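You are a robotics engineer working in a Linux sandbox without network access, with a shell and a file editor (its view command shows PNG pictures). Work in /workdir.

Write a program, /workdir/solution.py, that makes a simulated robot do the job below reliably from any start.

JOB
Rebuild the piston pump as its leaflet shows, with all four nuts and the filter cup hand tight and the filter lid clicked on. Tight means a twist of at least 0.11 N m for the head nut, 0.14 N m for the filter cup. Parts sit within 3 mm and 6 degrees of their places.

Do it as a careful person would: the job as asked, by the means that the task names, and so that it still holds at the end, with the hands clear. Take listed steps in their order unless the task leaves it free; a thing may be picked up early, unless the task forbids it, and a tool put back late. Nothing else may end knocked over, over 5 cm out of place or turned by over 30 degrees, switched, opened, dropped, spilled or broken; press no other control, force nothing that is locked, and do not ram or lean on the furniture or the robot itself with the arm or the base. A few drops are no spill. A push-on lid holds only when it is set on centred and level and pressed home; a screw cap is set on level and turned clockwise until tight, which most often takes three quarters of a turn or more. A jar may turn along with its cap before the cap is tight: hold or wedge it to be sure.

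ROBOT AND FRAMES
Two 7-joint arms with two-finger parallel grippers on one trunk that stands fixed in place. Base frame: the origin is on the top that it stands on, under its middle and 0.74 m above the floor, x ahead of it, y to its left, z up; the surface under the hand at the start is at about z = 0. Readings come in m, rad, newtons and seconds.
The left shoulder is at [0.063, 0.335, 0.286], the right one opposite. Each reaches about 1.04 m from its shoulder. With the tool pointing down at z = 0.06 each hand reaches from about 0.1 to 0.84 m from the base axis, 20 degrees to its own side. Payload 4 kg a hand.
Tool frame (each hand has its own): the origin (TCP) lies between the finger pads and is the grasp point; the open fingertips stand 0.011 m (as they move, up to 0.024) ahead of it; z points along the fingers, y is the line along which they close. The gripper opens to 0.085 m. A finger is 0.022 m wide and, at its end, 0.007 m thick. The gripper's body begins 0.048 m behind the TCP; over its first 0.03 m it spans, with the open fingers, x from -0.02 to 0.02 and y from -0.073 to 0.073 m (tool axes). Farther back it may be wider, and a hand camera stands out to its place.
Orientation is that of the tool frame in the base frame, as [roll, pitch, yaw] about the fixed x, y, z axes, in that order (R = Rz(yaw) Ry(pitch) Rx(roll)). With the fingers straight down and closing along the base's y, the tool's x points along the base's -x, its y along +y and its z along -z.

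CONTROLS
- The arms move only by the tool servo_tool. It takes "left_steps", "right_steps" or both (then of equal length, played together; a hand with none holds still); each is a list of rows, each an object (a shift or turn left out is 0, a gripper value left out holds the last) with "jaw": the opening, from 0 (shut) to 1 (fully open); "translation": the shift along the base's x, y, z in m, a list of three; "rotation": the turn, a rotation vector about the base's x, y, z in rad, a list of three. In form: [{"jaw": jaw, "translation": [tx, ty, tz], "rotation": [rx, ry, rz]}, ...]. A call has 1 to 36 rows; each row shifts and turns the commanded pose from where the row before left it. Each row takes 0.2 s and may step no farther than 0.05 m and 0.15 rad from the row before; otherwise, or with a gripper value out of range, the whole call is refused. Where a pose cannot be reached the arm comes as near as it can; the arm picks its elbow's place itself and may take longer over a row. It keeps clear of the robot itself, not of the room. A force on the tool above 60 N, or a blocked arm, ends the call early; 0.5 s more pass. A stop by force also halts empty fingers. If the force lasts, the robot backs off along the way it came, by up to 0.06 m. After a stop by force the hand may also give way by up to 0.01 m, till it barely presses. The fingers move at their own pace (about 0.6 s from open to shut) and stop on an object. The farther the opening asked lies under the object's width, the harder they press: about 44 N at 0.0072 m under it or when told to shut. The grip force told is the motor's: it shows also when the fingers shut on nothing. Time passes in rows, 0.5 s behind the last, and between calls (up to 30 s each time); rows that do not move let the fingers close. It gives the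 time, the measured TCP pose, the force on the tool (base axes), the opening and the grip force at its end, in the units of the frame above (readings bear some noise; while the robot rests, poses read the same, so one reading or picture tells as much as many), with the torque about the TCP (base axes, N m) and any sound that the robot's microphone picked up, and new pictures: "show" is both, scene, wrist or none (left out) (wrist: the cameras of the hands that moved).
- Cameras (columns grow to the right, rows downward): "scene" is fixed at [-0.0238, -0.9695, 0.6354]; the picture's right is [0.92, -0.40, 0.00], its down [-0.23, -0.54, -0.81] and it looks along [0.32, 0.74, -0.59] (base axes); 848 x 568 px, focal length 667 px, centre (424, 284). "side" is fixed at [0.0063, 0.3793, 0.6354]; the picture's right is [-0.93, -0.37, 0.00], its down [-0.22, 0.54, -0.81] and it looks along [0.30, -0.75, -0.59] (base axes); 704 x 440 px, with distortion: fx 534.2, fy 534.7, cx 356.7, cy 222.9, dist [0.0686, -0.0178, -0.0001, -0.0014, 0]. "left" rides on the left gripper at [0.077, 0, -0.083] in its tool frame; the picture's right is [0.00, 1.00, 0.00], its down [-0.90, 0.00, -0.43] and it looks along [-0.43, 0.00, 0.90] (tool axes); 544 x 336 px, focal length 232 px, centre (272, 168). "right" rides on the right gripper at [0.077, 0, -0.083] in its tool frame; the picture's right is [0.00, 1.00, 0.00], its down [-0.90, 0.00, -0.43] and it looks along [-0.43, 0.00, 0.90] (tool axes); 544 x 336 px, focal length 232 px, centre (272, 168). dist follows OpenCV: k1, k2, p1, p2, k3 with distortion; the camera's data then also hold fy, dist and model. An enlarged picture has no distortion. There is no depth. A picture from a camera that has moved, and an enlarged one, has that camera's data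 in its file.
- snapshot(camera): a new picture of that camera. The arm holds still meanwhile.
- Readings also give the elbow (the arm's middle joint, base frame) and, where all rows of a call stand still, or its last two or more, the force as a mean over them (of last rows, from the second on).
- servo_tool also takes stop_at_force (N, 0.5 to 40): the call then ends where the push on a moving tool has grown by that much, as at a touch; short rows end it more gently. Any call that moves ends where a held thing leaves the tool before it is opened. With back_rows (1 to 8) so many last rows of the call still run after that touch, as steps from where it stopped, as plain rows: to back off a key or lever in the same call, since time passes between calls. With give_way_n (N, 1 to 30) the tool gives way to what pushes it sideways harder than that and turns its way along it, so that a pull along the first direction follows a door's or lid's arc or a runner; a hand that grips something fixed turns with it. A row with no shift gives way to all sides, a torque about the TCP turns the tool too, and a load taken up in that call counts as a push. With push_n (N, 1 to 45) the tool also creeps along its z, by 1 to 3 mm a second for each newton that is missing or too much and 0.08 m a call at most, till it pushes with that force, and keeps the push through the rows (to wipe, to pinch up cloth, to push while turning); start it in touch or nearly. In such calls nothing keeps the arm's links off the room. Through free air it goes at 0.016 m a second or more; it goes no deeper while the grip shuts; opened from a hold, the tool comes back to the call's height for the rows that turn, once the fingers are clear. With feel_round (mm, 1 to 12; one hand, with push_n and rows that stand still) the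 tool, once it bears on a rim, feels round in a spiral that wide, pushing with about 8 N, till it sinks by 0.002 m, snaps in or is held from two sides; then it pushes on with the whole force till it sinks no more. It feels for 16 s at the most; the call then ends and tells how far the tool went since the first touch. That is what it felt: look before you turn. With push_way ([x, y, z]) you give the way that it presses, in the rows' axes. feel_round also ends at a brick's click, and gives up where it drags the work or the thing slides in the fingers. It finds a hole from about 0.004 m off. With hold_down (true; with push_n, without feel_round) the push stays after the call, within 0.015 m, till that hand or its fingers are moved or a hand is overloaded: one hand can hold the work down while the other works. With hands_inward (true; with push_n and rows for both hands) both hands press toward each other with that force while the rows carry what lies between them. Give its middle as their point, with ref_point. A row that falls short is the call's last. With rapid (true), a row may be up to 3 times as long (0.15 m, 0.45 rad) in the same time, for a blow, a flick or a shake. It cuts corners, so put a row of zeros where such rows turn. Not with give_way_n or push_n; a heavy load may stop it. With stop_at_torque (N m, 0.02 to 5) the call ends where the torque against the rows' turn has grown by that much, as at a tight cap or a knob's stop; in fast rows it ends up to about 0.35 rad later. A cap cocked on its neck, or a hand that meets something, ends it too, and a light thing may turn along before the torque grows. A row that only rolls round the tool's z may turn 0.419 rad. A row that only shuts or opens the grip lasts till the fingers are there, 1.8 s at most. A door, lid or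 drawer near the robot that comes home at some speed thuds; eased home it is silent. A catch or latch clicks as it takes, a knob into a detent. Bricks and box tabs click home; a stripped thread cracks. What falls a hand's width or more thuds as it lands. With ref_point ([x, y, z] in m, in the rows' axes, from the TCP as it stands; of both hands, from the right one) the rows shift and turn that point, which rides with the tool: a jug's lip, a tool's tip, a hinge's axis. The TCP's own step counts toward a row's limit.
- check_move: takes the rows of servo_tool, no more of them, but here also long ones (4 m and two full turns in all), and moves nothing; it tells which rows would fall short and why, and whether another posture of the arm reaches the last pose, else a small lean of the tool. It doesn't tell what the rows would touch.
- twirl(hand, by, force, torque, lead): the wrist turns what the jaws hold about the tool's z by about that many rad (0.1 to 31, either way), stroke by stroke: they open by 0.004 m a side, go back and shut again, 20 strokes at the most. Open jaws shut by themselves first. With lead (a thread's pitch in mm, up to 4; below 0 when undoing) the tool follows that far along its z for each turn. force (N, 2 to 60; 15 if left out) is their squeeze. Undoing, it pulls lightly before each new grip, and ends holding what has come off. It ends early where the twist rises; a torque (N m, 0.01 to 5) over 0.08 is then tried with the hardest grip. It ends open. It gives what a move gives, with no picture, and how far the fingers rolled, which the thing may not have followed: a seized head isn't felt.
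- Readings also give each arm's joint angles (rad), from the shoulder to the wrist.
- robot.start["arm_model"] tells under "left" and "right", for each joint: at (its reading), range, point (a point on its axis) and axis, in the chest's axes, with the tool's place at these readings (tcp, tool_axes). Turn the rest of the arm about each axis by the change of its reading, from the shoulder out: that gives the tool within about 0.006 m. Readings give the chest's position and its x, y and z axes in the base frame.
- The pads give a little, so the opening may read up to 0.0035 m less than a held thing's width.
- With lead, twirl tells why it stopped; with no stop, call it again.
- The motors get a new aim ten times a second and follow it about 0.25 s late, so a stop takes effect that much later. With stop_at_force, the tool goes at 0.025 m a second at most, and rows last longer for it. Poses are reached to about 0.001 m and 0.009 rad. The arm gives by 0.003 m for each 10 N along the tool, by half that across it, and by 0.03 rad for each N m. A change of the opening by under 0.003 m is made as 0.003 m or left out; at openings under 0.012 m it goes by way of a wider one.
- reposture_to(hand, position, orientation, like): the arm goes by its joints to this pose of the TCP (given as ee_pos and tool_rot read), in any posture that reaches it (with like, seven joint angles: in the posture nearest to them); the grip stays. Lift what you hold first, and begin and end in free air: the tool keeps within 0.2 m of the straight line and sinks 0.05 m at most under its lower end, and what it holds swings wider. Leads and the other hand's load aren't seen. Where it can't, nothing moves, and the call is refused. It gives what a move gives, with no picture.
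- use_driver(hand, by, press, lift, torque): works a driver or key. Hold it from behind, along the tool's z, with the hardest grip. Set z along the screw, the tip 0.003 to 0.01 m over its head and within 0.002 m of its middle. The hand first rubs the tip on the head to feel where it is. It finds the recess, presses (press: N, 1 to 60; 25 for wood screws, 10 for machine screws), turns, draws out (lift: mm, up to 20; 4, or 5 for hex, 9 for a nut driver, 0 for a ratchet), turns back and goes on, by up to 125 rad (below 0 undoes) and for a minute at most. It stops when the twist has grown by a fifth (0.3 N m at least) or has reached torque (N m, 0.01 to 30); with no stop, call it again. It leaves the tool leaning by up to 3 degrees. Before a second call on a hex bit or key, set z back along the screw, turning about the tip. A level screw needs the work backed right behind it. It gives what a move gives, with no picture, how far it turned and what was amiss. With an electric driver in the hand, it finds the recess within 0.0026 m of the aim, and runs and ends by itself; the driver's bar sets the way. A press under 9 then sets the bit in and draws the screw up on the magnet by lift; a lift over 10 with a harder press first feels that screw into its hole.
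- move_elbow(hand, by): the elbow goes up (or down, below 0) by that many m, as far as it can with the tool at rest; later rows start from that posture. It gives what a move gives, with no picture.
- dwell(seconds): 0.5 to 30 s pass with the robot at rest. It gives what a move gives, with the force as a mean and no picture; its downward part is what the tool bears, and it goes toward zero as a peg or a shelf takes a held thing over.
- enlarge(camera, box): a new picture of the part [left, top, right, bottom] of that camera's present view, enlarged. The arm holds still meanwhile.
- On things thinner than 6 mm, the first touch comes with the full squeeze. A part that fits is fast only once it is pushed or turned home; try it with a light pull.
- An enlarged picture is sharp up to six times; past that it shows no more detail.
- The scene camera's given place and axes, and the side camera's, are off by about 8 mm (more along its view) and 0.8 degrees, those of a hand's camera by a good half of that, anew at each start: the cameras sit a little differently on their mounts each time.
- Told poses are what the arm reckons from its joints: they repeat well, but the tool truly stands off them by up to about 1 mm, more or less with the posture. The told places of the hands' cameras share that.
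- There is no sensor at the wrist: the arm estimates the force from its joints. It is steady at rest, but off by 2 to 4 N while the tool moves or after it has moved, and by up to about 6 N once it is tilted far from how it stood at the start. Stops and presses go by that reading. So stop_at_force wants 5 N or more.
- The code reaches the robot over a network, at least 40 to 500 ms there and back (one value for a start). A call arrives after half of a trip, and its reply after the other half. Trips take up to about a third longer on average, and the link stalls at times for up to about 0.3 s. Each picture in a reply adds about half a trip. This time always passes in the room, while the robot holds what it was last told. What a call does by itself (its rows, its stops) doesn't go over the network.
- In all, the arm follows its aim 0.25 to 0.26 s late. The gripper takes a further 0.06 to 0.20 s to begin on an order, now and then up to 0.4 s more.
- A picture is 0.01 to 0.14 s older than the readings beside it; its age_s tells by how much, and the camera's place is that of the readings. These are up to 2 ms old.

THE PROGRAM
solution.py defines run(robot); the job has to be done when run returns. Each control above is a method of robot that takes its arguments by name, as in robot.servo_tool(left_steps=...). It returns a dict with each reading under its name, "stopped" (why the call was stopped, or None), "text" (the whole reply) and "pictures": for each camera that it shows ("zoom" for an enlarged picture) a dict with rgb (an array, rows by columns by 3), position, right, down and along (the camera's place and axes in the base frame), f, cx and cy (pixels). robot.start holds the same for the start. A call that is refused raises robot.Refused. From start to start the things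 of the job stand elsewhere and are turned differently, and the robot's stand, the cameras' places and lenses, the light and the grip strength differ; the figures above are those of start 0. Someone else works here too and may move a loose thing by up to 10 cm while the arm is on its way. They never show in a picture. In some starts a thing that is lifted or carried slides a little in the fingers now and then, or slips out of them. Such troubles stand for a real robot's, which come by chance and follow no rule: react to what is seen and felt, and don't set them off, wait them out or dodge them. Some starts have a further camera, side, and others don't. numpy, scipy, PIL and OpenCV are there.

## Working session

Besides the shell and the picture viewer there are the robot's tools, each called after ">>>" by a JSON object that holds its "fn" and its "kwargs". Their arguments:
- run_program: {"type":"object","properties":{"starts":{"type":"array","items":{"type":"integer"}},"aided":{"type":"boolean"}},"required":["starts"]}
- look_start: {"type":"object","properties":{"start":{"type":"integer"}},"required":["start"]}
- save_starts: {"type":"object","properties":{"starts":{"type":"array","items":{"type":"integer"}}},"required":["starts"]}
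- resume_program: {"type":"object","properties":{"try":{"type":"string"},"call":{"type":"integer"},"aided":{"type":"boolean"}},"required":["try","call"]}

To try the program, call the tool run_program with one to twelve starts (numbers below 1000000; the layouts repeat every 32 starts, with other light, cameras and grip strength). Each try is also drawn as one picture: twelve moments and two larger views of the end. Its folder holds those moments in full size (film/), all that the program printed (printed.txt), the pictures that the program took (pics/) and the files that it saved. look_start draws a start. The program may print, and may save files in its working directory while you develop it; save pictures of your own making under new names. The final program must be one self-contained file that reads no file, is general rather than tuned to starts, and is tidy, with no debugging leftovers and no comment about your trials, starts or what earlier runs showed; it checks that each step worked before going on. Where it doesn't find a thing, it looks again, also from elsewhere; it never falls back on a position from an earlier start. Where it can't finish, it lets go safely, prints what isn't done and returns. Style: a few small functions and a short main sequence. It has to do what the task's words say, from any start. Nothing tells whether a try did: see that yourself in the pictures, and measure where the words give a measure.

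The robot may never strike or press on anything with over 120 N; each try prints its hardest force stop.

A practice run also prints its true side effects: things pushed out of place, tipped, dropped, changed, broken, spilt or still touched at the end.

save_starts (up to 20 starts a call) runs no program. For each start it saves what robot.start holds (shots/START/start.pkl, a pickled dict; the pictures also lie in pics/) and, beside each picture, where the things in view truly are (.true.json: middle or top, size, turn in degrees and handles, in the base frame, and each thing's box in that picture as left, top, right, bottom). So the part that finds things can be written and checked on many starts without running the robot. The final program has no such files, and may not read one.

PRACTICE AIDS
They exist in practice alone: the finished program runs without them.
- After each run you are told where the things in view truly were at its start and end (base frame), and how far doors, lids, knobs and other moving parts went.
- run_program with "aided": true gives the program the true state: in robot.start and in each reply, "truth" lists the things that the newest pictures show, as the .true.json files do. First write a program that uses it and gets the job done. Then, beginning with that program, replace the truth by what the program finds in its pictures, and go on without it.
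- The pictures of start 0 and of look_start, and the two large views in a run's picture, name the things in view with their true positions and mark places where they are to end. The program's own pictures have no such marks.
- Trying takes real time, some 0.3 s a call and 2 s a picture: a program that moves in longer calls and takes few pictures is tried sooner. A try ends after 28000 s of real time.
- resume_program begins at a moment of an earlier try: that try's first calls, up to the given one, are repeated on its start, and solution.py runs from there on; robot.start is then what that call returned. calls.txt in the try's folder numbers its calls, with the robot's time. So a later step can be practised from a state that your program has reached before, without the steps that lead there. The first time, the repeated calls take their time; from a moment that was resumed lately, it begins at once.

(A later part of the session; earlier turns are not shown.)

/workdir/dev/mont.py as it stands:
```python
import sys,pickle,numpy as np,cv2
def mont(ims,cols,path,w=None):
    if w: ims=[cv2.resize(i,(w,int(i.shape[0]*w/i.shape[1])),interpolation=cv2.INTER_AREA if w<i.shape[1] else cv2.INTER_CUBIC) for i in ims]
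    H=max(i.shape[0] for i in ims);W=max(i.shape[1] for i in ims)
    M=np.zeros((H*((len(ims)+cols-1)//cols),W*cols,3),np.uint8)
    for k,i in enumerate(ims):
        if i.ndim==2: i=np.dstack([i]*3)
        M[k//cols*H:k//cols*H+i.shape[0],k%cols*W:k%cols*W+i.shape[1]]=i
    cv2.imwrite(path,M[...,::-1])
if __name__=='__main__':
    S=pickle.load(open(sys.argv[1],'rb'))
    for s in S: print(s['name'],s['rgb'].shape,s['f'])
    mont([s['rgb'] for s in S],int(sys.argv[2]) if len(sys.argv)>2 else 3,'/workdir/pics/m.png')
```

```bash
cd /workdir; ls; ls src dev; wc -l src/*.py dev/*.py; cat src/a_geom.py src/b_parts.py
```

```text
dev
lay.py
pics
runs
shots
solution.py
src
start0
summ.py
dev:
c1.py
e1.py
e2.py
e3.py
e4.py
lib.py
mont.py
o2.py
ortho.py
shapefit.py
state15.py
t1.py
t1main.py
t2main.py
t3main.py
t4main.py
xlib.py

src:
a_geom.py
b_parts.py
c_fit.py
e_arm.py
  113 src/a_geom.py
   61 src/b_parts.py
  151 src/c_fit.py
  120 src/e_arm.py
   20 dev/c1.py
   25 dev/e1.py
   26 dev/e2.py
   25 dev/e3.py
   17 dev/e4.py
   20 dev/lib.py
   13 dev/mont.py
   16 dev/o2.py
   40 dev/ortho.py
   72 dev/shapefit.py
    1 dev/state15.py
   83 dev/t1.py
   17 dev/t1main.py
   33 dev/t2main.py
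   18 dev/t3main.py
   15 dev/t4main.py
   55 dev/xlib.py
  941 total
"""Rebuilds the piston pump with the right arm and its hand camera.

Lengths are in mm, angles in rad and poses are 4 x 4 matrices in the base frame.
"""
import itertools
from dataclasses import dataclass

import cv2
import numpy as np
from scipy import ndimage
from scipy.spatial.transform import Rotation

# ---------------------------------------------------------------- geometry

UP = np.array([0.0, 0.0, 1.0])
inv, norm = np.linalg.inv, np.linalg.norm


def pose(at=(0, 0, 0), turn=(0, 0, 0)):
    matrix = np.eye(4)
    matrix[:3, :3], matrix[:3, 3] = cv2.Rodrigues(np.array(turn, float))[0], at
    return matrix


def apply(matrix, points):
    return np.asarray(points) @ matrix[:3, :3].T + matrix[:3, 3]


def moved(matrix, shift=(0, 0, 0), turn=(0, 0, 0)):
    """The pose turned about its own origin and shifted, both in base axes."""
    return pose(matrix[:3, 3] + shift, turn) @ pose(-matrix[:3, 3]) @ matrix


def turn_between(a, b):
    return Rotation.from_matrix(b[:3, :3] @ a[:3, :3].T).as_rotvec()


def wrap(angle):
    return (angle + np.pi) % (2 * np.pi) - np.pi


def heading(angle):
    return np.array([np.cos(angle), np.sin(angle), 0.0])


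def bearing(vector):
    return np.arctan2(vector[1], vector[0])


def disc(width, x=0, y=0, sides=32):
    angles = np.arange(sides) * 2 * np.pi / sides
    return np.c_[x + width / 2 * np.cos(angles), y + width / 2 * np.sin(angles)]


def slab(length, width, cut=0, x=0, y=0):
    """A rectangle with its corners cut."""
    a, b = length / 2, width / 2
    half = [(a, b - cut), (a - cut, b), (cut - a, b), (-a, b - cut)] if cut else [(a, b), (-a, b)]
    return np.r_[half, -np.array(half)] + (x, y)


class Shape:
    """Convex upright prisms (outline, bottom, top), and outlines (outline, height, facing) on their faces."""

    def __init__(self, solids, marks=()):
        self.solids, self.marks = list(solids), list(marks)
        self.corners = [np.array([(*p, z) for p in outline for z in ends]) for outline, *ends in solids]
        self.low, self.high = np.vstack(self.corners).min(0), np.vstack(self.corners).max(0)
        self.middle, self.radius = (self.low + self.high) / 2, norm(self.high - self.low) / 2
        self.planes, rows = [], []

        def edge(a, b, face, other, limb=False):
            count = max(1, round(norm(b - a) / (0.35 + self.radius / 22)))
            for t in (np.arange(count) + 0.5) / count:
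                rows.append(np.r_[a + t * (b - a), (b - a) / norm(b - a), face, other, limb])

        for outline, bottom, top in solids:
            flat = np.c_[outline, np.zeros(len(outline))]
            ahead = np.roll(flat, -1, 0)
            sides = np.cross(ahead - flat, UP) / norm(ahead - flat, axis=1)[:, None]
            self.planes.append((np.r_[sides, [UP, -UP]], np.r_[(sides * flat).sum(1), top, -bottom]))
            for a, b, side, before in zip(flat, ahead, sides, np.roll(sides, 1, 0)):
                edge(a + top * UP, b + top * UP, UP, side)
                edge(a + bottom * UP, b + bottom * UP, -UP, side)
                edge(a + bottom * UP, a + top * UP, side, before, len(outline) > 8)
        for outline, height, facing in marks:
            flat = np.c_[outline, np.full(len(outline), height)]
            for a, b in zip(flat, np.roll(flat, -1, 0)):
                edge(a, b, facing * UP, facing * UP)
        self.edges = np.array(rows)

    def hides(self, points, eye):
        """Which points lie behind the shape, seen from the eye (all in the shape's frame)."""
        hidden = np.zeros(len(points), bool)
        for normals, offsets in self.planes:
            start, rate = points @ normals.T - offsets + 0.1, (eye - points) @ normals.T + 1e-9
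            enter = np.where(rate < 0, -start / rate, 0).max(1)
            hidden |= np.maximum(enter, 0) < np.where(rate > 0, -start / rate, 1).min(1)
        return hidden

    def distance(self, points):
        """About how far the nearest of the points is from the shape (below 0 inside it)."""
        return min((points @ normals.T - offsets).max(1).min() for normals, offsets in self.planes)

    def visible_edges(self, eye):
        """Points on the edges that the eye sees, and the edges' directions there."""
        points, along, face, other, limb = np.split(self.edges, [3, 6, 9, 12], axis=1)
        front, other_front = ((eye - points) * face).sum(1) > 0, ((eye - points) * other).sum(1) > 0
        seen = np.where(limb[:, 0] > 0, front != other_front, front | other_front)
        seen[seen] = ~self.hides(points[seen], eye)
        return points[seen], along[seen]


# ---------------------------------------------------------------- the pump's parts

@dataclass(eq=False)
class Kind:
    name: str
    shape: Shape
    paint: str
    period: float = 0     # the turn about its axis after which it looks the same; 0 for round ones
    count: int = 1
    width: float = 0      # across its y, where it is gripped
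    tips: float = 0       # how high on it the fingertips end


@dataclass(eq=False)
class Thing:
    kind: Kind
    where: np.ndarray
    score: float = 1.0

    @property
    def middle(self):
        return apply(self.where, self.kind.shape.middle)


STUDS = [(30, 19), (-30, -19), (30, -19), (-30, 19)]
POCKETS = [(11.5, 0), (-11.5, 0)]
DECK = slab(78, 56, 4)


def stud_holes(*heights):
    return [(disc(7.1, *stud, 16), z, 1 if z else -1) for stud in STUDS for z in heights]


CRANKCASE = Kind("crankcase", Shape(
    [(slab(132, 108, 8), 0, 12), (slab(96, 76, 10), 12, 50)] + [(disc(5.7, *stud, 10), 50, 133.3) for stud in STUDS],
    [(disc(30), 50, 1)]), "red", np.pi)
CYLINDER = Kind("finned cylinder", Shape(
    [(DECK, 0, 44)], stud_holes(0, 44) + [(disc(39), 44, 1), (disc(39), 0, -1)]), "black", np.pi, 1, 56, 24)
PISTON = Kind("piston", Shape(
    [(disc(37.6), 39, 65.7), (disc(10, sides=12), 0, 39)]), "silver", 0, 1, 38, 52)
PLATE = Kind("valve plate", Shape(
    [(DECK, 0, 8)], stud_holes(0, 8) + [(disc(16.2, *at, 20), 8, 1) for at in POCKETS]), "brass", np.pi, 1, 56, 1.5)
VALVE = Kind("disc valve", Shape(
    [(disc(15), 0.7, 14.1), (disc(6.1, sides=12), 15, 16.5)]), "copper", 0, 2, 15, 6)
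HEAD = Kind("cylinder head", Shape(
    [(DECK, 0, 20), (disc(20, sides=16), 20, 26), (disc(11.5, sides=12), 26, 34.5)],
    stud_holes(0, 20)), "silver", np.pi, 1, 56, 4)
NUT = Kind("head nut", Shape(
    [(disc(15, sides=18), 0, 1.2), (disc(15, sides=6), 1.2, 16)],
    [(disc(6.8, sides=16), 16, 1), (disc(6.8, sides=16), 0, -1)]), "black", np.pi / 3, 4, 13, 7)
CUP = Kind("filter cup", Shape(
    [(disc(50), 0, 30)], [(disc(44), 30, 1), (disc(12, sides=16), 0, -1)]), "black", 0, 1, 50, 14)
FILTER = Kind("pleated filter", Shape(
    [(disc(41.8), 0, 26)], [(disc(23), 26, 1), (disc(23), 0, -1)]), "copper", 0, 1, 42, 15)
LID = Kind("filter lid", Shape(
    [(disc(57), 0, 14.5)], [(disc(22), 18, 1), (disc(51), 0, -1)]), "black", 0, 1, 57, 3)
NUT_BLOCK = Kind("nut block", Shape([(slab(150, 104), 0, 11)]), "brown", np.pi)
PISTON_BLOCK = Kind("piston block", Shape([(slab(60, 60), 0, 31)], [(disc(14, sides=16), 31, 1)]), "brown", np.pi / 2)
PARTS = [CYLINDER, PISTON, PLATE, VALVE, HEAD, NUT, CUP, FILTER, LID]
```

```bash
cd /workdir; cat src/c_fit.py src/e_arm.py
```

```text
# ---------------------------------------------------------------- pictures and model fitting

def sample(image, pixels):
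    pixels = np.atleast_3d(pixels.astype(np.float32)).reshape(len(pixels), -1, 2)
    return cv2.remap(image, pixels, None, cv2.INTER_LINEAR, borderMode=cv2.BORDER_REPLICATE)


def contrast(change, level):
    """Relative change of colour. Hue counts most, since grain and shadows hardly alter it."""
    change = change / (level + 20)
    bright = change.mean(-1, keepdims=True)
    return np.sqrt(bright[..., 0] ** 2 + 4 * ((change - bright) ** 2).sum(-1))


class View:
    """A picture of the hand camera, with the camera's pose and the things that may hide others in it."""

    def __init__(self, picture, mount, screens=()):
        self.rgb = picture["rgb"].astype(np.float32)
        self.focal, self.centre = picture["f"], np.array([picture["cx"], picture["cy"]]) - 0.5
        self.told = pose(np.array(picture["position"]) * 1000)
        self.told[:3, :3] = Rotation.from_matrix(np.c_[picture["right"], picture["down"], picture["along"]]).as_matrix()
        self.camera, self.screens, self.ridge_maps = self.told @ mount, list(screens), {}

    def project(self, points):
        local = apply(inv(self.camera), points)
        return self.focal * local[..., :2] / np.maximum(local[..., 2:], 1) + self.centre

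    def lift(self, pixel, height):
        """The point at this height that the pixel shows."""
        ray = self.camera[:3, :3] @ np.r_[(np.array(pixel) - self.centre) / self.focal, 1]
        return self.camera[:3, 3] + ray * (height - self.camera[2, 3]) / ray[2]

    def scale(self, point):
        """Pixels per mm at a point."""
        return self.focal / max(apply(inv(self.camera), point)[2], 1)

    def shows(self, points, margin=3):
        pixels = self.project(points)
        inside = ((pixels > margin) & (pixels < np.array(self.rgb.shape[1::-1]) - margin)).all(-1)
        for shape, where in self.screens:
            inside[inside] = ~shape.hides(apply(inv(where), points[inside]), apply(inv(where), self.camera[:3, 3]))
        return inside

    def edges(self, shape, where):
        """The shape's visible edge points, their pixels and the edges' normals in the picture."""
        points, along = shape.visible_edges(apply(inv(where), self.camera[:3, 3]))
        points, along = apply(where, points), along @ where[:3, :3].T
        pixels = self.project(points)
        step = self.project(points + along) - pixels
        length = norm(step, axis=1)
        keep = self.shows(points) & (length > 0.25 * self.scale(where[:3, 3]))
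        return points[keep], pixels[keep], step[keep, ::-1] * (1, -1) / length[keep, None]

    def ridges(self, blur):
        """Edge strength (0 to 1) across each of eight directions."""
        if blur not in self.ridge_maps:
            soft = cv2.GaussianBlur(self.rgb, None, blur)
            dy, dx = np.gradient(soft * 2.5 * blur, axis=(0, 1))
            strong = np.array([contrast(dx * c + dy * s, soft) for c, s, _ in
                               (heading(k * np.pi / 8).astype(np.float32) for k in range(8))])
            strong = np.maximum(strong - 0.7 * np.roll(strong, 4, 0), 0)
            self.ridge_maps[blur] = strong / (strong + 0.2)
        return self.ridge_maps[blur]

    def match(self, pixels, normals, reach):
        """How far along each normal the picture's edge lies, and how clear it is (0 to 1)."""
        steps = np.arange(-int(reach) - 3, int(reach) + 4)
        line = pixels[:, None] + steps[:, None] * normals[:, None]
        aside = normals[:, None, ::-1] * (1, -1)
        colours = sum(sample(self.rgb, line + k * aside) for k in (-1, 0, 1)) / 3
        colours = ndimage.gaussian_filter1d(colours, 0.8, axis=1)
        strength = contrast(1.5 * (colours[:, 2:] - colours[:, :-2]), colours.mean(1, keepdims=True))
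        left, mid, right = strength[:, :-2], strength[:, 1:-1], strength[:, 2:]
        shift = steps[2:-2] + 0.5 * (right - left) / np.maximum(2 * mid - left - right, 1e-6)
        clear = np.where((mid >= left) & (mid > right), mid ** 2 / (mid ** 2 + 0.15 ** 2), 0)
        best = np.arange(len(pixels)), (clear / (1 + (shift / reach) ** 2)).argmax(1)
        return np.clip(shift[best], -reach - 2, reach + 2), clear[best]


def search(view, shape, guesses, reach):
    """Slides each guessed pose level by up to reach; gives the one whose edges lie best on the picture's."""
    best = 0, guesses[0]
    for where in guesses:
        middle = apply(where, shape.middle)
        span = reach * view.scale(middle)
        stride = 1 if span < 14 else 2 if span < 50 else 3
        _, pixels, normals = view.edges(shape, where)
        if len(pixels) < 12:
            continue
        thin = slice(None, None, 1 + len(pixels) // 160)
        ways = np.round(np.arctan2(normals[thin, 1], normals[thin, 0]) * 8 / np.pi).astype(int) % 8
        steps = np.arange(-int(span / stride) - 1, int(span / stride) + 2) * stride
        maps = view.ridges(0.3 + 0.7 * stride)
        columns, rows = (np.clip(np.round(pixels[thin, k]).astype(int)[:, None] + steps, 0, maps.shape[2 - k] - 1)
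                         for k in (0, 1))
        scores = maps[ways[:, None, None], rows[:, :, None], columns[:, None, :]].mean(0)
        row, column = np.unravel_index(scores.argmax(), scores.shape)
        if scores.max() > best[0]:
            pixel = view.project(middle) + (steps[column], steps[row])
            best = scores.max(), moved(where, view.lift(pixel, middle[2]) - middle)
    return best[1]


def edge_equations(view, shape, where, reach):
    """Weighted rows that tie a small shift and turn of the shape to the edges found, and how well these agree."""
    points, pixels, normals = view.edges(shape, where)
    if len(points) < 12:
        return np.zeros((0, 3)), np.zeros((0, 3)), np.zeros(0), 0.0
    shift, clear = view.match(pixels, normals, reach)
    local = apply(inv(view.camera), points)
    slope = np.c_[normals, -(normals * local[:, :2]).sum(1) / local[:, 2]] * view.focal / local[:, 2:]
    weight = np.sqrt(clear / (1 + (shift / (0.4 * reach)) ** 2))
    agreement = np.mean(clear * np.exp(-(shift / max(1.2, 0.25 * view.scale(where[:3, 3]))) ** 2))
    return points, slope @ view.camera[:3, :3].T * weight[:, None], shift * weight, agreement


FLAT, LEVEL, FREE = (1, 1, 0, 0, 0, 1), (1, 1, 1, 0, 0, 1), (1, 1, 1, 1, 1, 1)


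def refine(views, shape, where, freedom=LEVEL, reaches=(6, 4, 3, 2, 2, 2)):
    """Fits the pose (its free shifts and turns, in base axes) to the edges. Gives it and their agreement."""
    for reach in reaches:
        middle = apply(where, shape.middle)
        points, slopes, shifts, agreements = zip(*(edge_equations(view, shape, where, reach) for view in views))
        points, slopes, shifts = np.vstack(points), np.vstack(slopes), np.concatenate(shifts)
        rows = np.c_[slopes, np.cross(points - middle, slopes) / shape.radius] * freedom
        step = np.linalg.solve(rows.T @ rows + 0.5 * np.eye(6), rows.T @ shifts)
        where = pose(middle + step[:3], step[3:] / shape.radius) @ pose(-middle) @ where
    return where, np.mean(agreements)


def fit_mount(views, shape, where):
    """Fits how the camera sits on the hand together with the pose of a shape that stands on the bench."""
    mount, stiffness = np.eye(4), np.repeat([0.5, 0.5, 0.5, 8], 3)
    for reach in (16, 12, 9, 6, 5, 4, 3, 3, 2, 2, 2):
        rows, shifts, agreements = [], [], []
        for view in views:
            view.camera = view.told @ mount
            points, slopes, shift, agreement = edge_equations(view, shape, where, reach)
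            seen, seen_slopes = apply(inv(view.camera), points), slopes @ view.camera[:3, :3]
            rows.append(np.c_[np.c_[slopes, np.cross(points - where[:3, 3], slopes) / 100] * FLAT,
                              -seen_slopes, -np.cross(seen, seen_slopes) / 100])
            shifts.append(shift), agreements.append(agreement)
        rows, shifts = np.vstack(rows), np.concatenate(shifts)
        off = np.r_[np.zeros(6), mount[:3, 3], 100 * turn_between(np.eye(4), mount)]
        step = np.linalg.solve(rows.T @ rows + np.diag(stiffness), rows.T @ shifts - stiffness * off)
        where, mount = moved(where, step[:3], step[3:6] / 100), mount @ pose(step[6:9], step[9:] / 100)
    return mount, where, np.mean(agreements)


# ---------------------------------------------------------------- the arm

OPEN, WRIST = 85, 309.5
CAMERA = pose((76.8, 0, -82.6), (0, -0.445, 0)) @ pose(turn=(0, 0, np.pi / 2))
PICTURE = np.array([544, 336])


class Trouble(Exception):
    """A step did not work."""


def hand_pose(at, yaw, lean=0.0):
    """Fingers down, the camera on the side that yaw points to, and the fingers leant towards that side."""
    return pose(at, (0, 0, yaw)) @ pose(turn=(np.pi, 0, 0)) @ pose(turn=(0, lean, 0))


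def yaw_of(tool):
    return np.arctan2(tool[0, 1], -tool[1, 1])


def fingertip(width):
    """How far ahead of the TCP the fingertips stand at this opening."""
    return 24 - 13 * (max(width, 0) / OPEN) ** 2.6


def fingers(width):
    tip = fingertip(width)
    return Shape([(slab(23, 9, y=side * (width / 2 + 4)), tip - 40, tip + 0.5) for side in (1, -1)]
                 + [(slab(40, 50, y=side * (width / 2 + 22)), -70, tip - 38) for side in (1, -1)])


class Arm:
    def __init__(self, robot, side):
        self.robot, self.side, self.reading = robot, side, robot.start
        joints = np.array(robot.start["arm_model"][side]["point"]) + robot.start["chest position"]
        self.shoulder = np.r_[joints[0, :2], joints[1, 2]] * 1000
        self.mount = np.eye(4)

    def call(self, control, **arguments):
        self.reading = getattr(self.robot, control)(**arguments)
        return self.reading

    @property
    def tool(self):
        turn = Rotation.from_euler("xyz", self.reading[self.side + "_tool_rot"]).as_rotvec()
        return pose(np.array(self.reading[self.side + "_ee_pos"]) * 1000, turn)

    @property
    def width(self):
        return self.reading[self.side + "_gripper_width"] * 1000

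    def rows(self, path):
        return [{"translation": ((b - a)[:3, 3] / 1000).tolist(), "rotation": turn_between(a, b).tolist()}
                for a, b in zip([self.tool] + path, path)]

    def play(self, rows, opening=None, **options):
        """Runs the rows. Tells whether they ran to their end."""
        if opening is not None:
            rows[0]["jaw"] = float(np.clip(opening / OPEN, 0, 1))
        return not any(self.call("servo_tool", **{self.side + "_steps": rows[k:k + 36]}, **options)["stopped"]
                       for k in range(0, len(rows), 36))

    def shift(self, by, turn=(0, 0, 0), step=30, **options):
        count = int(max(norm(by) / step, norm(turn) / 0.12)) + 1
        return self.play([{"translation": (np.array(by) / 1000 / count).tolist(),
                           "rotation": (np.array(turn) / count).tolist()} for _ in range(count)], **options)

    def glide(self, goal, start=None, **options):
        start = self.tool if start is None else start
        return self.shift((goal - start)[:3, 3], turn_between(start, goal), **options)

    def grip(self, opening):
        self.play([{}, {}], opening)

    def polar(self, tool):
        """The wrist's distance and bearing from the shoulder, the TCP's height, the hand's roll and its lean."""
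        out = apply(tool, (0, 0, -WRIST)) - self.shoulder
        return np.array([norm(out[:2]), bearing(out), tool[2, 3], wrap(yaw_of(tool) - bearing(out)),
                         np.arctan2(tool[2, 0], -tool[2, 2])])

    def station(self):
        """The present pose in polar form, with the roll counted as the last joint stands."""
        here, joint = self.polar(self.tool), self.reading[self.side + "_joint angles"][6]
        here[3] = joint + wrap(here[3] - joint)
        return here

    def from_polar(self, radius, way, height, roll, lean):
        tool = hand_pose((0, 0, height), way + roll, lean)
        tool[:2, 3] = (self.shoulder + radius * heading(way) + WRIST * tool[:3, 2])[:2]
        return tool

    def arc(self, stations):
        """Poses a row apart through these polar stations. Such a path swings round the arm's own base."""
        path = []
        for a, b in zip(stations, stations[1:]):
            radius, way, height, _, lean = np.abs(b - a)
            length = np.hypot(np.hypot(radius, way * max(a[0], b[0])), height) + WRIST * (lean + way * max(
                abs(np.sin(a[4])), abs(np.sin(b[4]))))
            count = int(np.ceil(max(length / 46, (abs((b - a)[[1, 3]].sum()) + lean) / 0.14) - 0.02))
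            path += [self.from_polar(*(a + (b - a) * (k + 1) / count)) for k in range(count)]
        return path

    def picture(self, box):
        """Enlarges this box of the hand camera's view, at most six times."""
        half = np.clip((np.array(box[2:]) - box[:2]) / 2, PICTURE / 12, PICTURE / 2)
        middle = np.clip((np.array(box[2:]) + box[:2]) / 2, half, PICTURE - half)
        reply = self.robot.enlarge(camera=self.side, box=np.r_[middle - half, middle + half].round().astype(int).tolist())
        view = View(reply["pictures"]["zoom"], self.mount)
        view.tool = view.told @ inv(CAMERA)
        view.screens.append((fingers(self.width), view.tool))
        return view

    def close_up(self, shape, where, margin):
        corners = apply(inv(self.tool @ CAMERA @ self.mount) @ where, np.vstack(shape.corners))
        lens = self.robot.start["pictures"][self.side]
        scale = lens["f"] / np.maximum(corners[:, 2:], 20)
        pixels = corners[:, :2] * scale + (lens["cx"], lens["cy"])
        return self.picture(np.r_[(pixels - margin * scale).min(0), (pixels + margin * scale).max(0)])
```

```bash
cd /workdir; cat dev/t1.py dev/t1main.py dev/t4main.py dev/lib.py dev/c1.py
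```

```text
import pickle,time
np.set_printoptions(suppress=True,precision=2,linewidth=220)
SHOTS=[];LOGF=open('log.txt','w')
def log(*a): LOGF.write(' '.join(str(x) for x in a)+'\n'); LOGF.flush()
class Spy:
    def __init__(s,r): s.r=r; s.start=r.start; s.Refused=r.Refused; s.n=0
    def __getattr__(s,n):
        def f(**k):
            r=getattr(s.r,n)(**k); s.n+=1
            if n=='enlarge': SHOTS.append(r['pictures']['zoom'])
            elif 'clock' in r:
                o={a:b for a,b in k.items() if 'steps' not in a}
                extra=[l for l in r['text'].split('\n') if not l.startswith(('left','right_','chest','clock','right joints'))]
                log('  #%d'%s.n,r['clock'],n,len(k.get('right_steps',[])),o,np.array(r['right_ee_pos'])*1e3,'F',r['right_wrist_force'],'M',r['right_moment'],'q',r['right_joint angles'],'el',r['right_elbow'],'w',r['right_gripper_width'],r['right_grasp_force'],extra)
            return r
        return f
NV=[0];SC=[0]
def show(v,items,name):
    im=v.rgb.astype(np.uint8).copy()
    for shape,where in items:
        for p in v.edges(shape,where)[1]: cv2.circle(im,tuple((p*16).round().astype(int).tolist()),12,(0,255,0),-1,cv2.LINE_AA,4)
    NV[0]+=1; cv2.putText(im,'%d %s'%(NV[0],name),(4,14),0,0.5,(255,255,0)); cv2.imwrite('v%03d.jpg'%NV[0],im[...,::-1])
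def go(arm,goal,h=230,opening=None):
    a,b=arm.station(),arm.polar(goal); h=max(h,b[2]); a2,b2=a.copy(),b.copy(); a2[2]=max(h,a[2]);b2[2]=h
    arm.play(arm.rows(arm.arc([a,a2,b2,b])),opening)
def desc(w): return '%s yaw %.1f tilt %s'%(w[:3,3],np.degrees(bearing(w[:,0])),np.degrees(w[:2,2]))
def look(arm,kind,guess,reach,freedom=LEVEL,screens=(),shape=None,name=''):
    shape=shape or kind.shape
    v=arm.close_up(shape,guess,reach+3); v.screens+=screens
    g=[moved(guess,turn=(0,0,a)) for a in (np.arange(-3,3)*np.pi/18 if kind is NUT and name=='bench' else [0])]
    w,sc=refine([v],shape,search(v,shape,g,reach),freedom)
    show(v,[(shape,w)],kind.name+' '+name); log('look',NV[0],kind.name,name,desc(w),'moved',(w-guess)[:3,3],'score %.2f'%sc)
    SC[0]=sc; return w,v
def setup(robot):
    arm,left=Arm(robot,'right'),Arm(robot,'left')
    a=left.polar(left.tool); b=a.copy(); b[0]-=40; b[2]=390; c=np.array([400,0.9,400,a[3],0]); left.play(left.rows(left.arc([a,b,c])))
    T=robot.start['truth']; t=[t for t in T if t['name']=='pump crankcase'][0]
    pump=pose((t['centre'][0]*1e3-8,t['centre'][1]*1e3,0),(0,0,-np.pi/2)); az=bearing(pump[:3,3]-arm.shoulder); V=[]
    for roll,off,z in ((-2.1,0,250),(0,-120,300),(2.1,0,250)):
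        go(arm,hand_pose(pump[:3,3]+off*heading(az)+z*UP,az+roll),300 if not V else 250); V.append(arm.close_up(CRANKCASE.shape,pump,10))
    arm.mount,pump,sc=fit_mount(V,CRANKCASE.shape,pump); log('mount',arm.mount[:3,3],turn_between(np.eye(4),arm.mount)*1e3,desc(pump),sc)
    return arm,pump
def pick(arm,kind,t):
    w=pose(np.r_[t['centre'][:2],t['foot_top_z'][0]]*1e3,(0,0,np.radians(t['yaw']))); az=bearing(w[:3,3]-arm.shoulder)
    def grasp(w):
        if kind.period:
            ys=bearing(w[:,0])+np.arange(6)*kind.period; y=ys[np.argmin(np.abs(wrap(ys-az-(1.5 if w[0,3]>430 else 0))))]
        else: y=az+(-1.7 if w[0,3]>430 else 0)
        return hand_pose(w[:3,3]+(kind.tips+fingertip(kind.width))*UP,y)
    go(arm,moved(grasp(w),60*UP),opening=kind.width+12)
    w,v=look(arm,kind,w,6,name='bench')
    if SC[0]<0.4:
        arm.shift(60*UP); T=arm.robot.snapshot(camera='right')['truth']; t=min([t for t in T if t['name']==kind.name],key=lambda t:norm(np.array(t['centre'])*1e3-w[:3,3])); return pick(arm,kind,t)
    g=grasp(w)
    arm.glide(moved(g,25*UP),v.tool); arm.shift(-25*UP,step=5,stop_at_force=8); arm.grip(kind.width-8)
    held=inv(g)@w; arm.shift(40*UP,step=15); return held
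def place(arm,kind,held,pump,seat,entry,yaw,stack):
    """seat: pose in pump frame; entry: height above the seat where it first touches"""
    if kind.period==np.pi:
        yaw=min((bearing(pump[:,0])+k*np.pi for k in (0,1)),key=lambda y:abs(wrap(y-bearing(pump[:3,3]-arm.shoulder))))
    def goal(pump,held,up):
        g=hand_pose((0,0,0),yaw)
        if kind.period==np.pi:
            e=(bearing(pump[:,0])-bearing((g@held)[:,0])+np.pi/2)%np.pi-np.pi/2; g=moved(g,turn=(0,0,e))
        return moved(g,apply(pump,seat)+up*UP-(g@held)[:3,3])
    up=max(entry+8,150-seat[2])
    g=goal(pump,held,up); go(arm,moved(g,-60*g[:3,0]),250)
    v=arm.close_up(Shape([(DECK,stack.high[2]-84,stack.high[2])]),pump,10); v.screens.append((kind.shape,v.tool@held))
    p2,sc=refine([v],stack,pump,LEVEL); show(v,[(stack,p2)],'pump'); log('pump',desc(p2),(p2-pump)[:3,3],sc); pump=p2
    arm.glide(goal(pump,held,entry+4),v.tool) if up<entry+10 else (arm.glide(goal(pump,held,up),v.tool),arm.glide(goal(pump,held,entry+4)))
    for k in range(3):
        w,v=look(arm,kind,arm.tool@held,5,FREE,name='held'); held=inv(v.tool)@w; log('  held',held[:3,3],np.degrees(held[:2,2]))
        g=goal(pump,held,entry+4); e=(g-v.tool)[:3,3]; log('  err',e,np.degrees(turn_between(v.tool,g)))
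        if norm(e[:2])<0.35: break
        arm.glide(g,v.tool)
    log('  seat z for tool',goal(pump,held,0)[2,3],'entry',goal(pump,held,entry)[2,3])
    return held
def stack_of(items):
    so=list(CRANKCASE.shape.solids);ma=list(CRANKCASE.shape.marks)
    for k,at in items:
        so+=[(o+at[:2],a+at[2],b+at[2]) for o,a,b in k.shape.solids]; ma+=[(o+at[:2],z+at[2],f) for o,z,f in k.shape.marks]
    return Shape(so,ma)
def tr(T,kind,arm): return sorted([t for t in T if t['name']==kind.name],key=lambda t:-norm(np.array(t['centre'][:2])*1e3-arm.shoulder[:2]))
def run(robot):
    robot=Spy(robot); T=robot.start['truth']; arm,pump=setup(robot); items=[]
    try:
      for kind,i,seat,entry,stop in ((CYLINDER,0,(0,0,50),84,0),(PISTON,0,(0,0,26),68,18),(PLATE,0,(0,0,94),40,0),(VALVE,0,(11.5,0,98),4,0),(VALVE,1,(-11.5,0,98),4,0),(HEAD,0,(0,0,102),32,0)):
        held=pick(arm,kind,tr(T,kind,arm)[i])
        yaw=np.pi/2
        held=place(arm,kind,held,pump,np.array(seat),entry,yaw,stack_of(items))
        if kind is PISTON: arm.shift(-(4+36)*UP,step=5,stop_at_force=8); arm.shift(-(entry-36-stop)*UP,step=1.5,stop_at_force=8)
        else:
            ok=arm.shift(-min(entry+7,10)*UP,step=1,stop_at_force=8)
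            if ok and entry>10: ok=arm.shift(-(entry-10)*UP,step=5,stop_at_force=15) and arm.shift(-8*UP,step=1,stop_at_force=8)
        w,v=look(arm,kind,arm.tool@held,3,name='down')
        arm.grip(kind.width+8); arm.shift(70*UP)
        w,v=look(arm,kind,pump@pose(seat),5,name='after'); log('IN PUMP',desc(inv(pump)@w))
        if kind is not PISTON: items.append((kind,np.array(seat)))
      pickle.dump((arm.mount,pump,T),open('state.pkl','wb')); log('N',robot.n)
    finally: pickle.dump(SHOTS,open('shots.pkl','wb'))
SURVEY = [(300, -1.66, 0), (300, -0.79, 0), (394, -0.70, 0.15), (363, -0.09, 0.25), (300, 0.09, 0),
          (363, 0.49, 0.25), (345, 0.87, 0.45), (389, 1.31, 0.3), (300, 0.96, 0), (270, 1.75, 0)]
def run(robot):
    arm,left=Arm(robot,'right'),Arm(robot,'left'); S=[]; TT={}
    a=left.polar(left.tool); b=a.copy(); b[0]-=40; b[2]=390; c=np.array([400,0.9,400,a[3],0]); left.play(left.rows(left.arc([a,b,c])))
    def shot(box,name):
        r=robot.enlarge(camera='right',box=box); S.append(dict(r['pictures']['zoom'],truth=r['truth'],name=name,width=arm.width)); log(name,arm.tool[:3,3],arm.reading['right_joint angles'],[k for k in arm.reading if 'reach' in k or 'short' in k],arm.reading['clock'])
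    a=arm.station(); b=a.copy(); b[0]-=30; b[2]=390; arm.play(arm.rows(arm.arc([a,b])))
    for r,way,lean in SURVEY:
        arm.play(arm.rows(arm.arc([arm.station(),np.array([r,way,400,0,lean])]))); shot([136,32,408,200],'survey')
    t=[t for s in S for t in s['truth'] if t['name']=='pump crankcase'][0]
    pump=pose((t['centre'][0]*1e3-8,t['centre'][1]*1e3,0),(0,0,-np.pi/2)); az=bearing(pump[:3,3]-arm.shoulder)
    for roll,z in ((2.0,250),(0,190),(-2.0,250)):
        go(arm,hand_pose(pump[:3,3]+z*UP,az+roll),250); shot([136,52,408,220],'mount')
    pickle.dump(dict(shots=S,shoulder=arm.shoulder),open('shots.pkl','wb'))
import sys,glob,pickle,time
sys.path.insert(0,'/workdir/dev')
from mont import mont
for f in sorted(glob.glob('/workdir/src/[a-e]_*.py')): exec(compile(open(f).read(),f,'exec'))
np.set_printoptions(suppress=True,precision=2,linewidth=200)
RUNS=sorted(glob.glob('/workdir/runs/022_*/shots.pkl'))+sorted(glob.glob('/workdir/runs/*/survey.pkl'))
def load(f,calibrate=True):
    D=pickle.load(open(f,'rb')); S=D['shots']; T={}
    for s in S:
        for t in s.get('truth',[]):
            if 'centre' in t: T[(t['name'],round(t['centre'][0],2),round(t['centre'][1],2))]=t
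    T=list(T.values()); V=[View(s,np.eye(4)) for s in S]
    t=[t for t in T if t['name']=='pump crankcase'][0]
    pump=pose((t['centre'][0]*1e3-8,t['centre'][1]*1e3,0),(0,0,-np.pi/2))
    if not calibrate: return V,T,pump
    mount,p,sc=fit_mount([v for v in V if v.shows(pump[None,:3,3])[0]],CRANKCASE.shape,pump)
    for v in V: v.camera=v.told@mount
    return V,T,p,mount,sc,pump
def true_pose(t): return pose(np.r_[t['centre'][:2],t['foot_top_z'][0]]*1e3,(0,0,np.radians(t['yaw'])))
KINDS={k.name:k for k in PARTS}
from lib import *
from collections import defaultdict
C=defaultdict(list);E=defaultdict(list)
for f in RUNS:
    V,T,p,mount,sc,p0=load(f); errs=[]
    for v in V[:10]:
        lg=np.log(cv2.GaussianBlur(v.rgb,None,0.7)+10)
        wood=np.median(lg.reshape(-1,3),0)
        for t in T:
            k=KINDS.get(t['name'])
            if not k or t['tilt']>5: continue
            w=true_pose(t)
            if not v.shows(apply(w,np.vstack(k.shape.corners))).all(): continue
            w2,s=refine([v],k.shape,search(v,k.shape,[w],5),FLAT,(3,2,2)); errs.append((w2-w)[:2,3]); E[k.name].append(s)
            o,_,top=k.shape.solids[1 if k is NUT else 0]
            px=sample(lg,v.project(apply(w2,np.c_[o*0.8,np.full(len(o),top)])))[:,0]-wood
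            m=np.median(px,0); C[k.name].append((m.mean(),m[0]-m[1],m[1]-m[2]))
    print(f[14:25],mount[:3,3],turn_between(np.eye(4),mount)*1e3,(p-p0)[:3,3],'%.2f'%sc,'err',np.median(errs,0),np.percentile(norm(errs,axis=1),90).round(1))
for n in C:
    c=np.array(C[n]); print('%-16s'%n,len(c),*[np.percentile(c[:,i],[2,15,50,85,98]) for i in range(3)],'edge',np.percentile(E[n],[2,15,50,85]))
```

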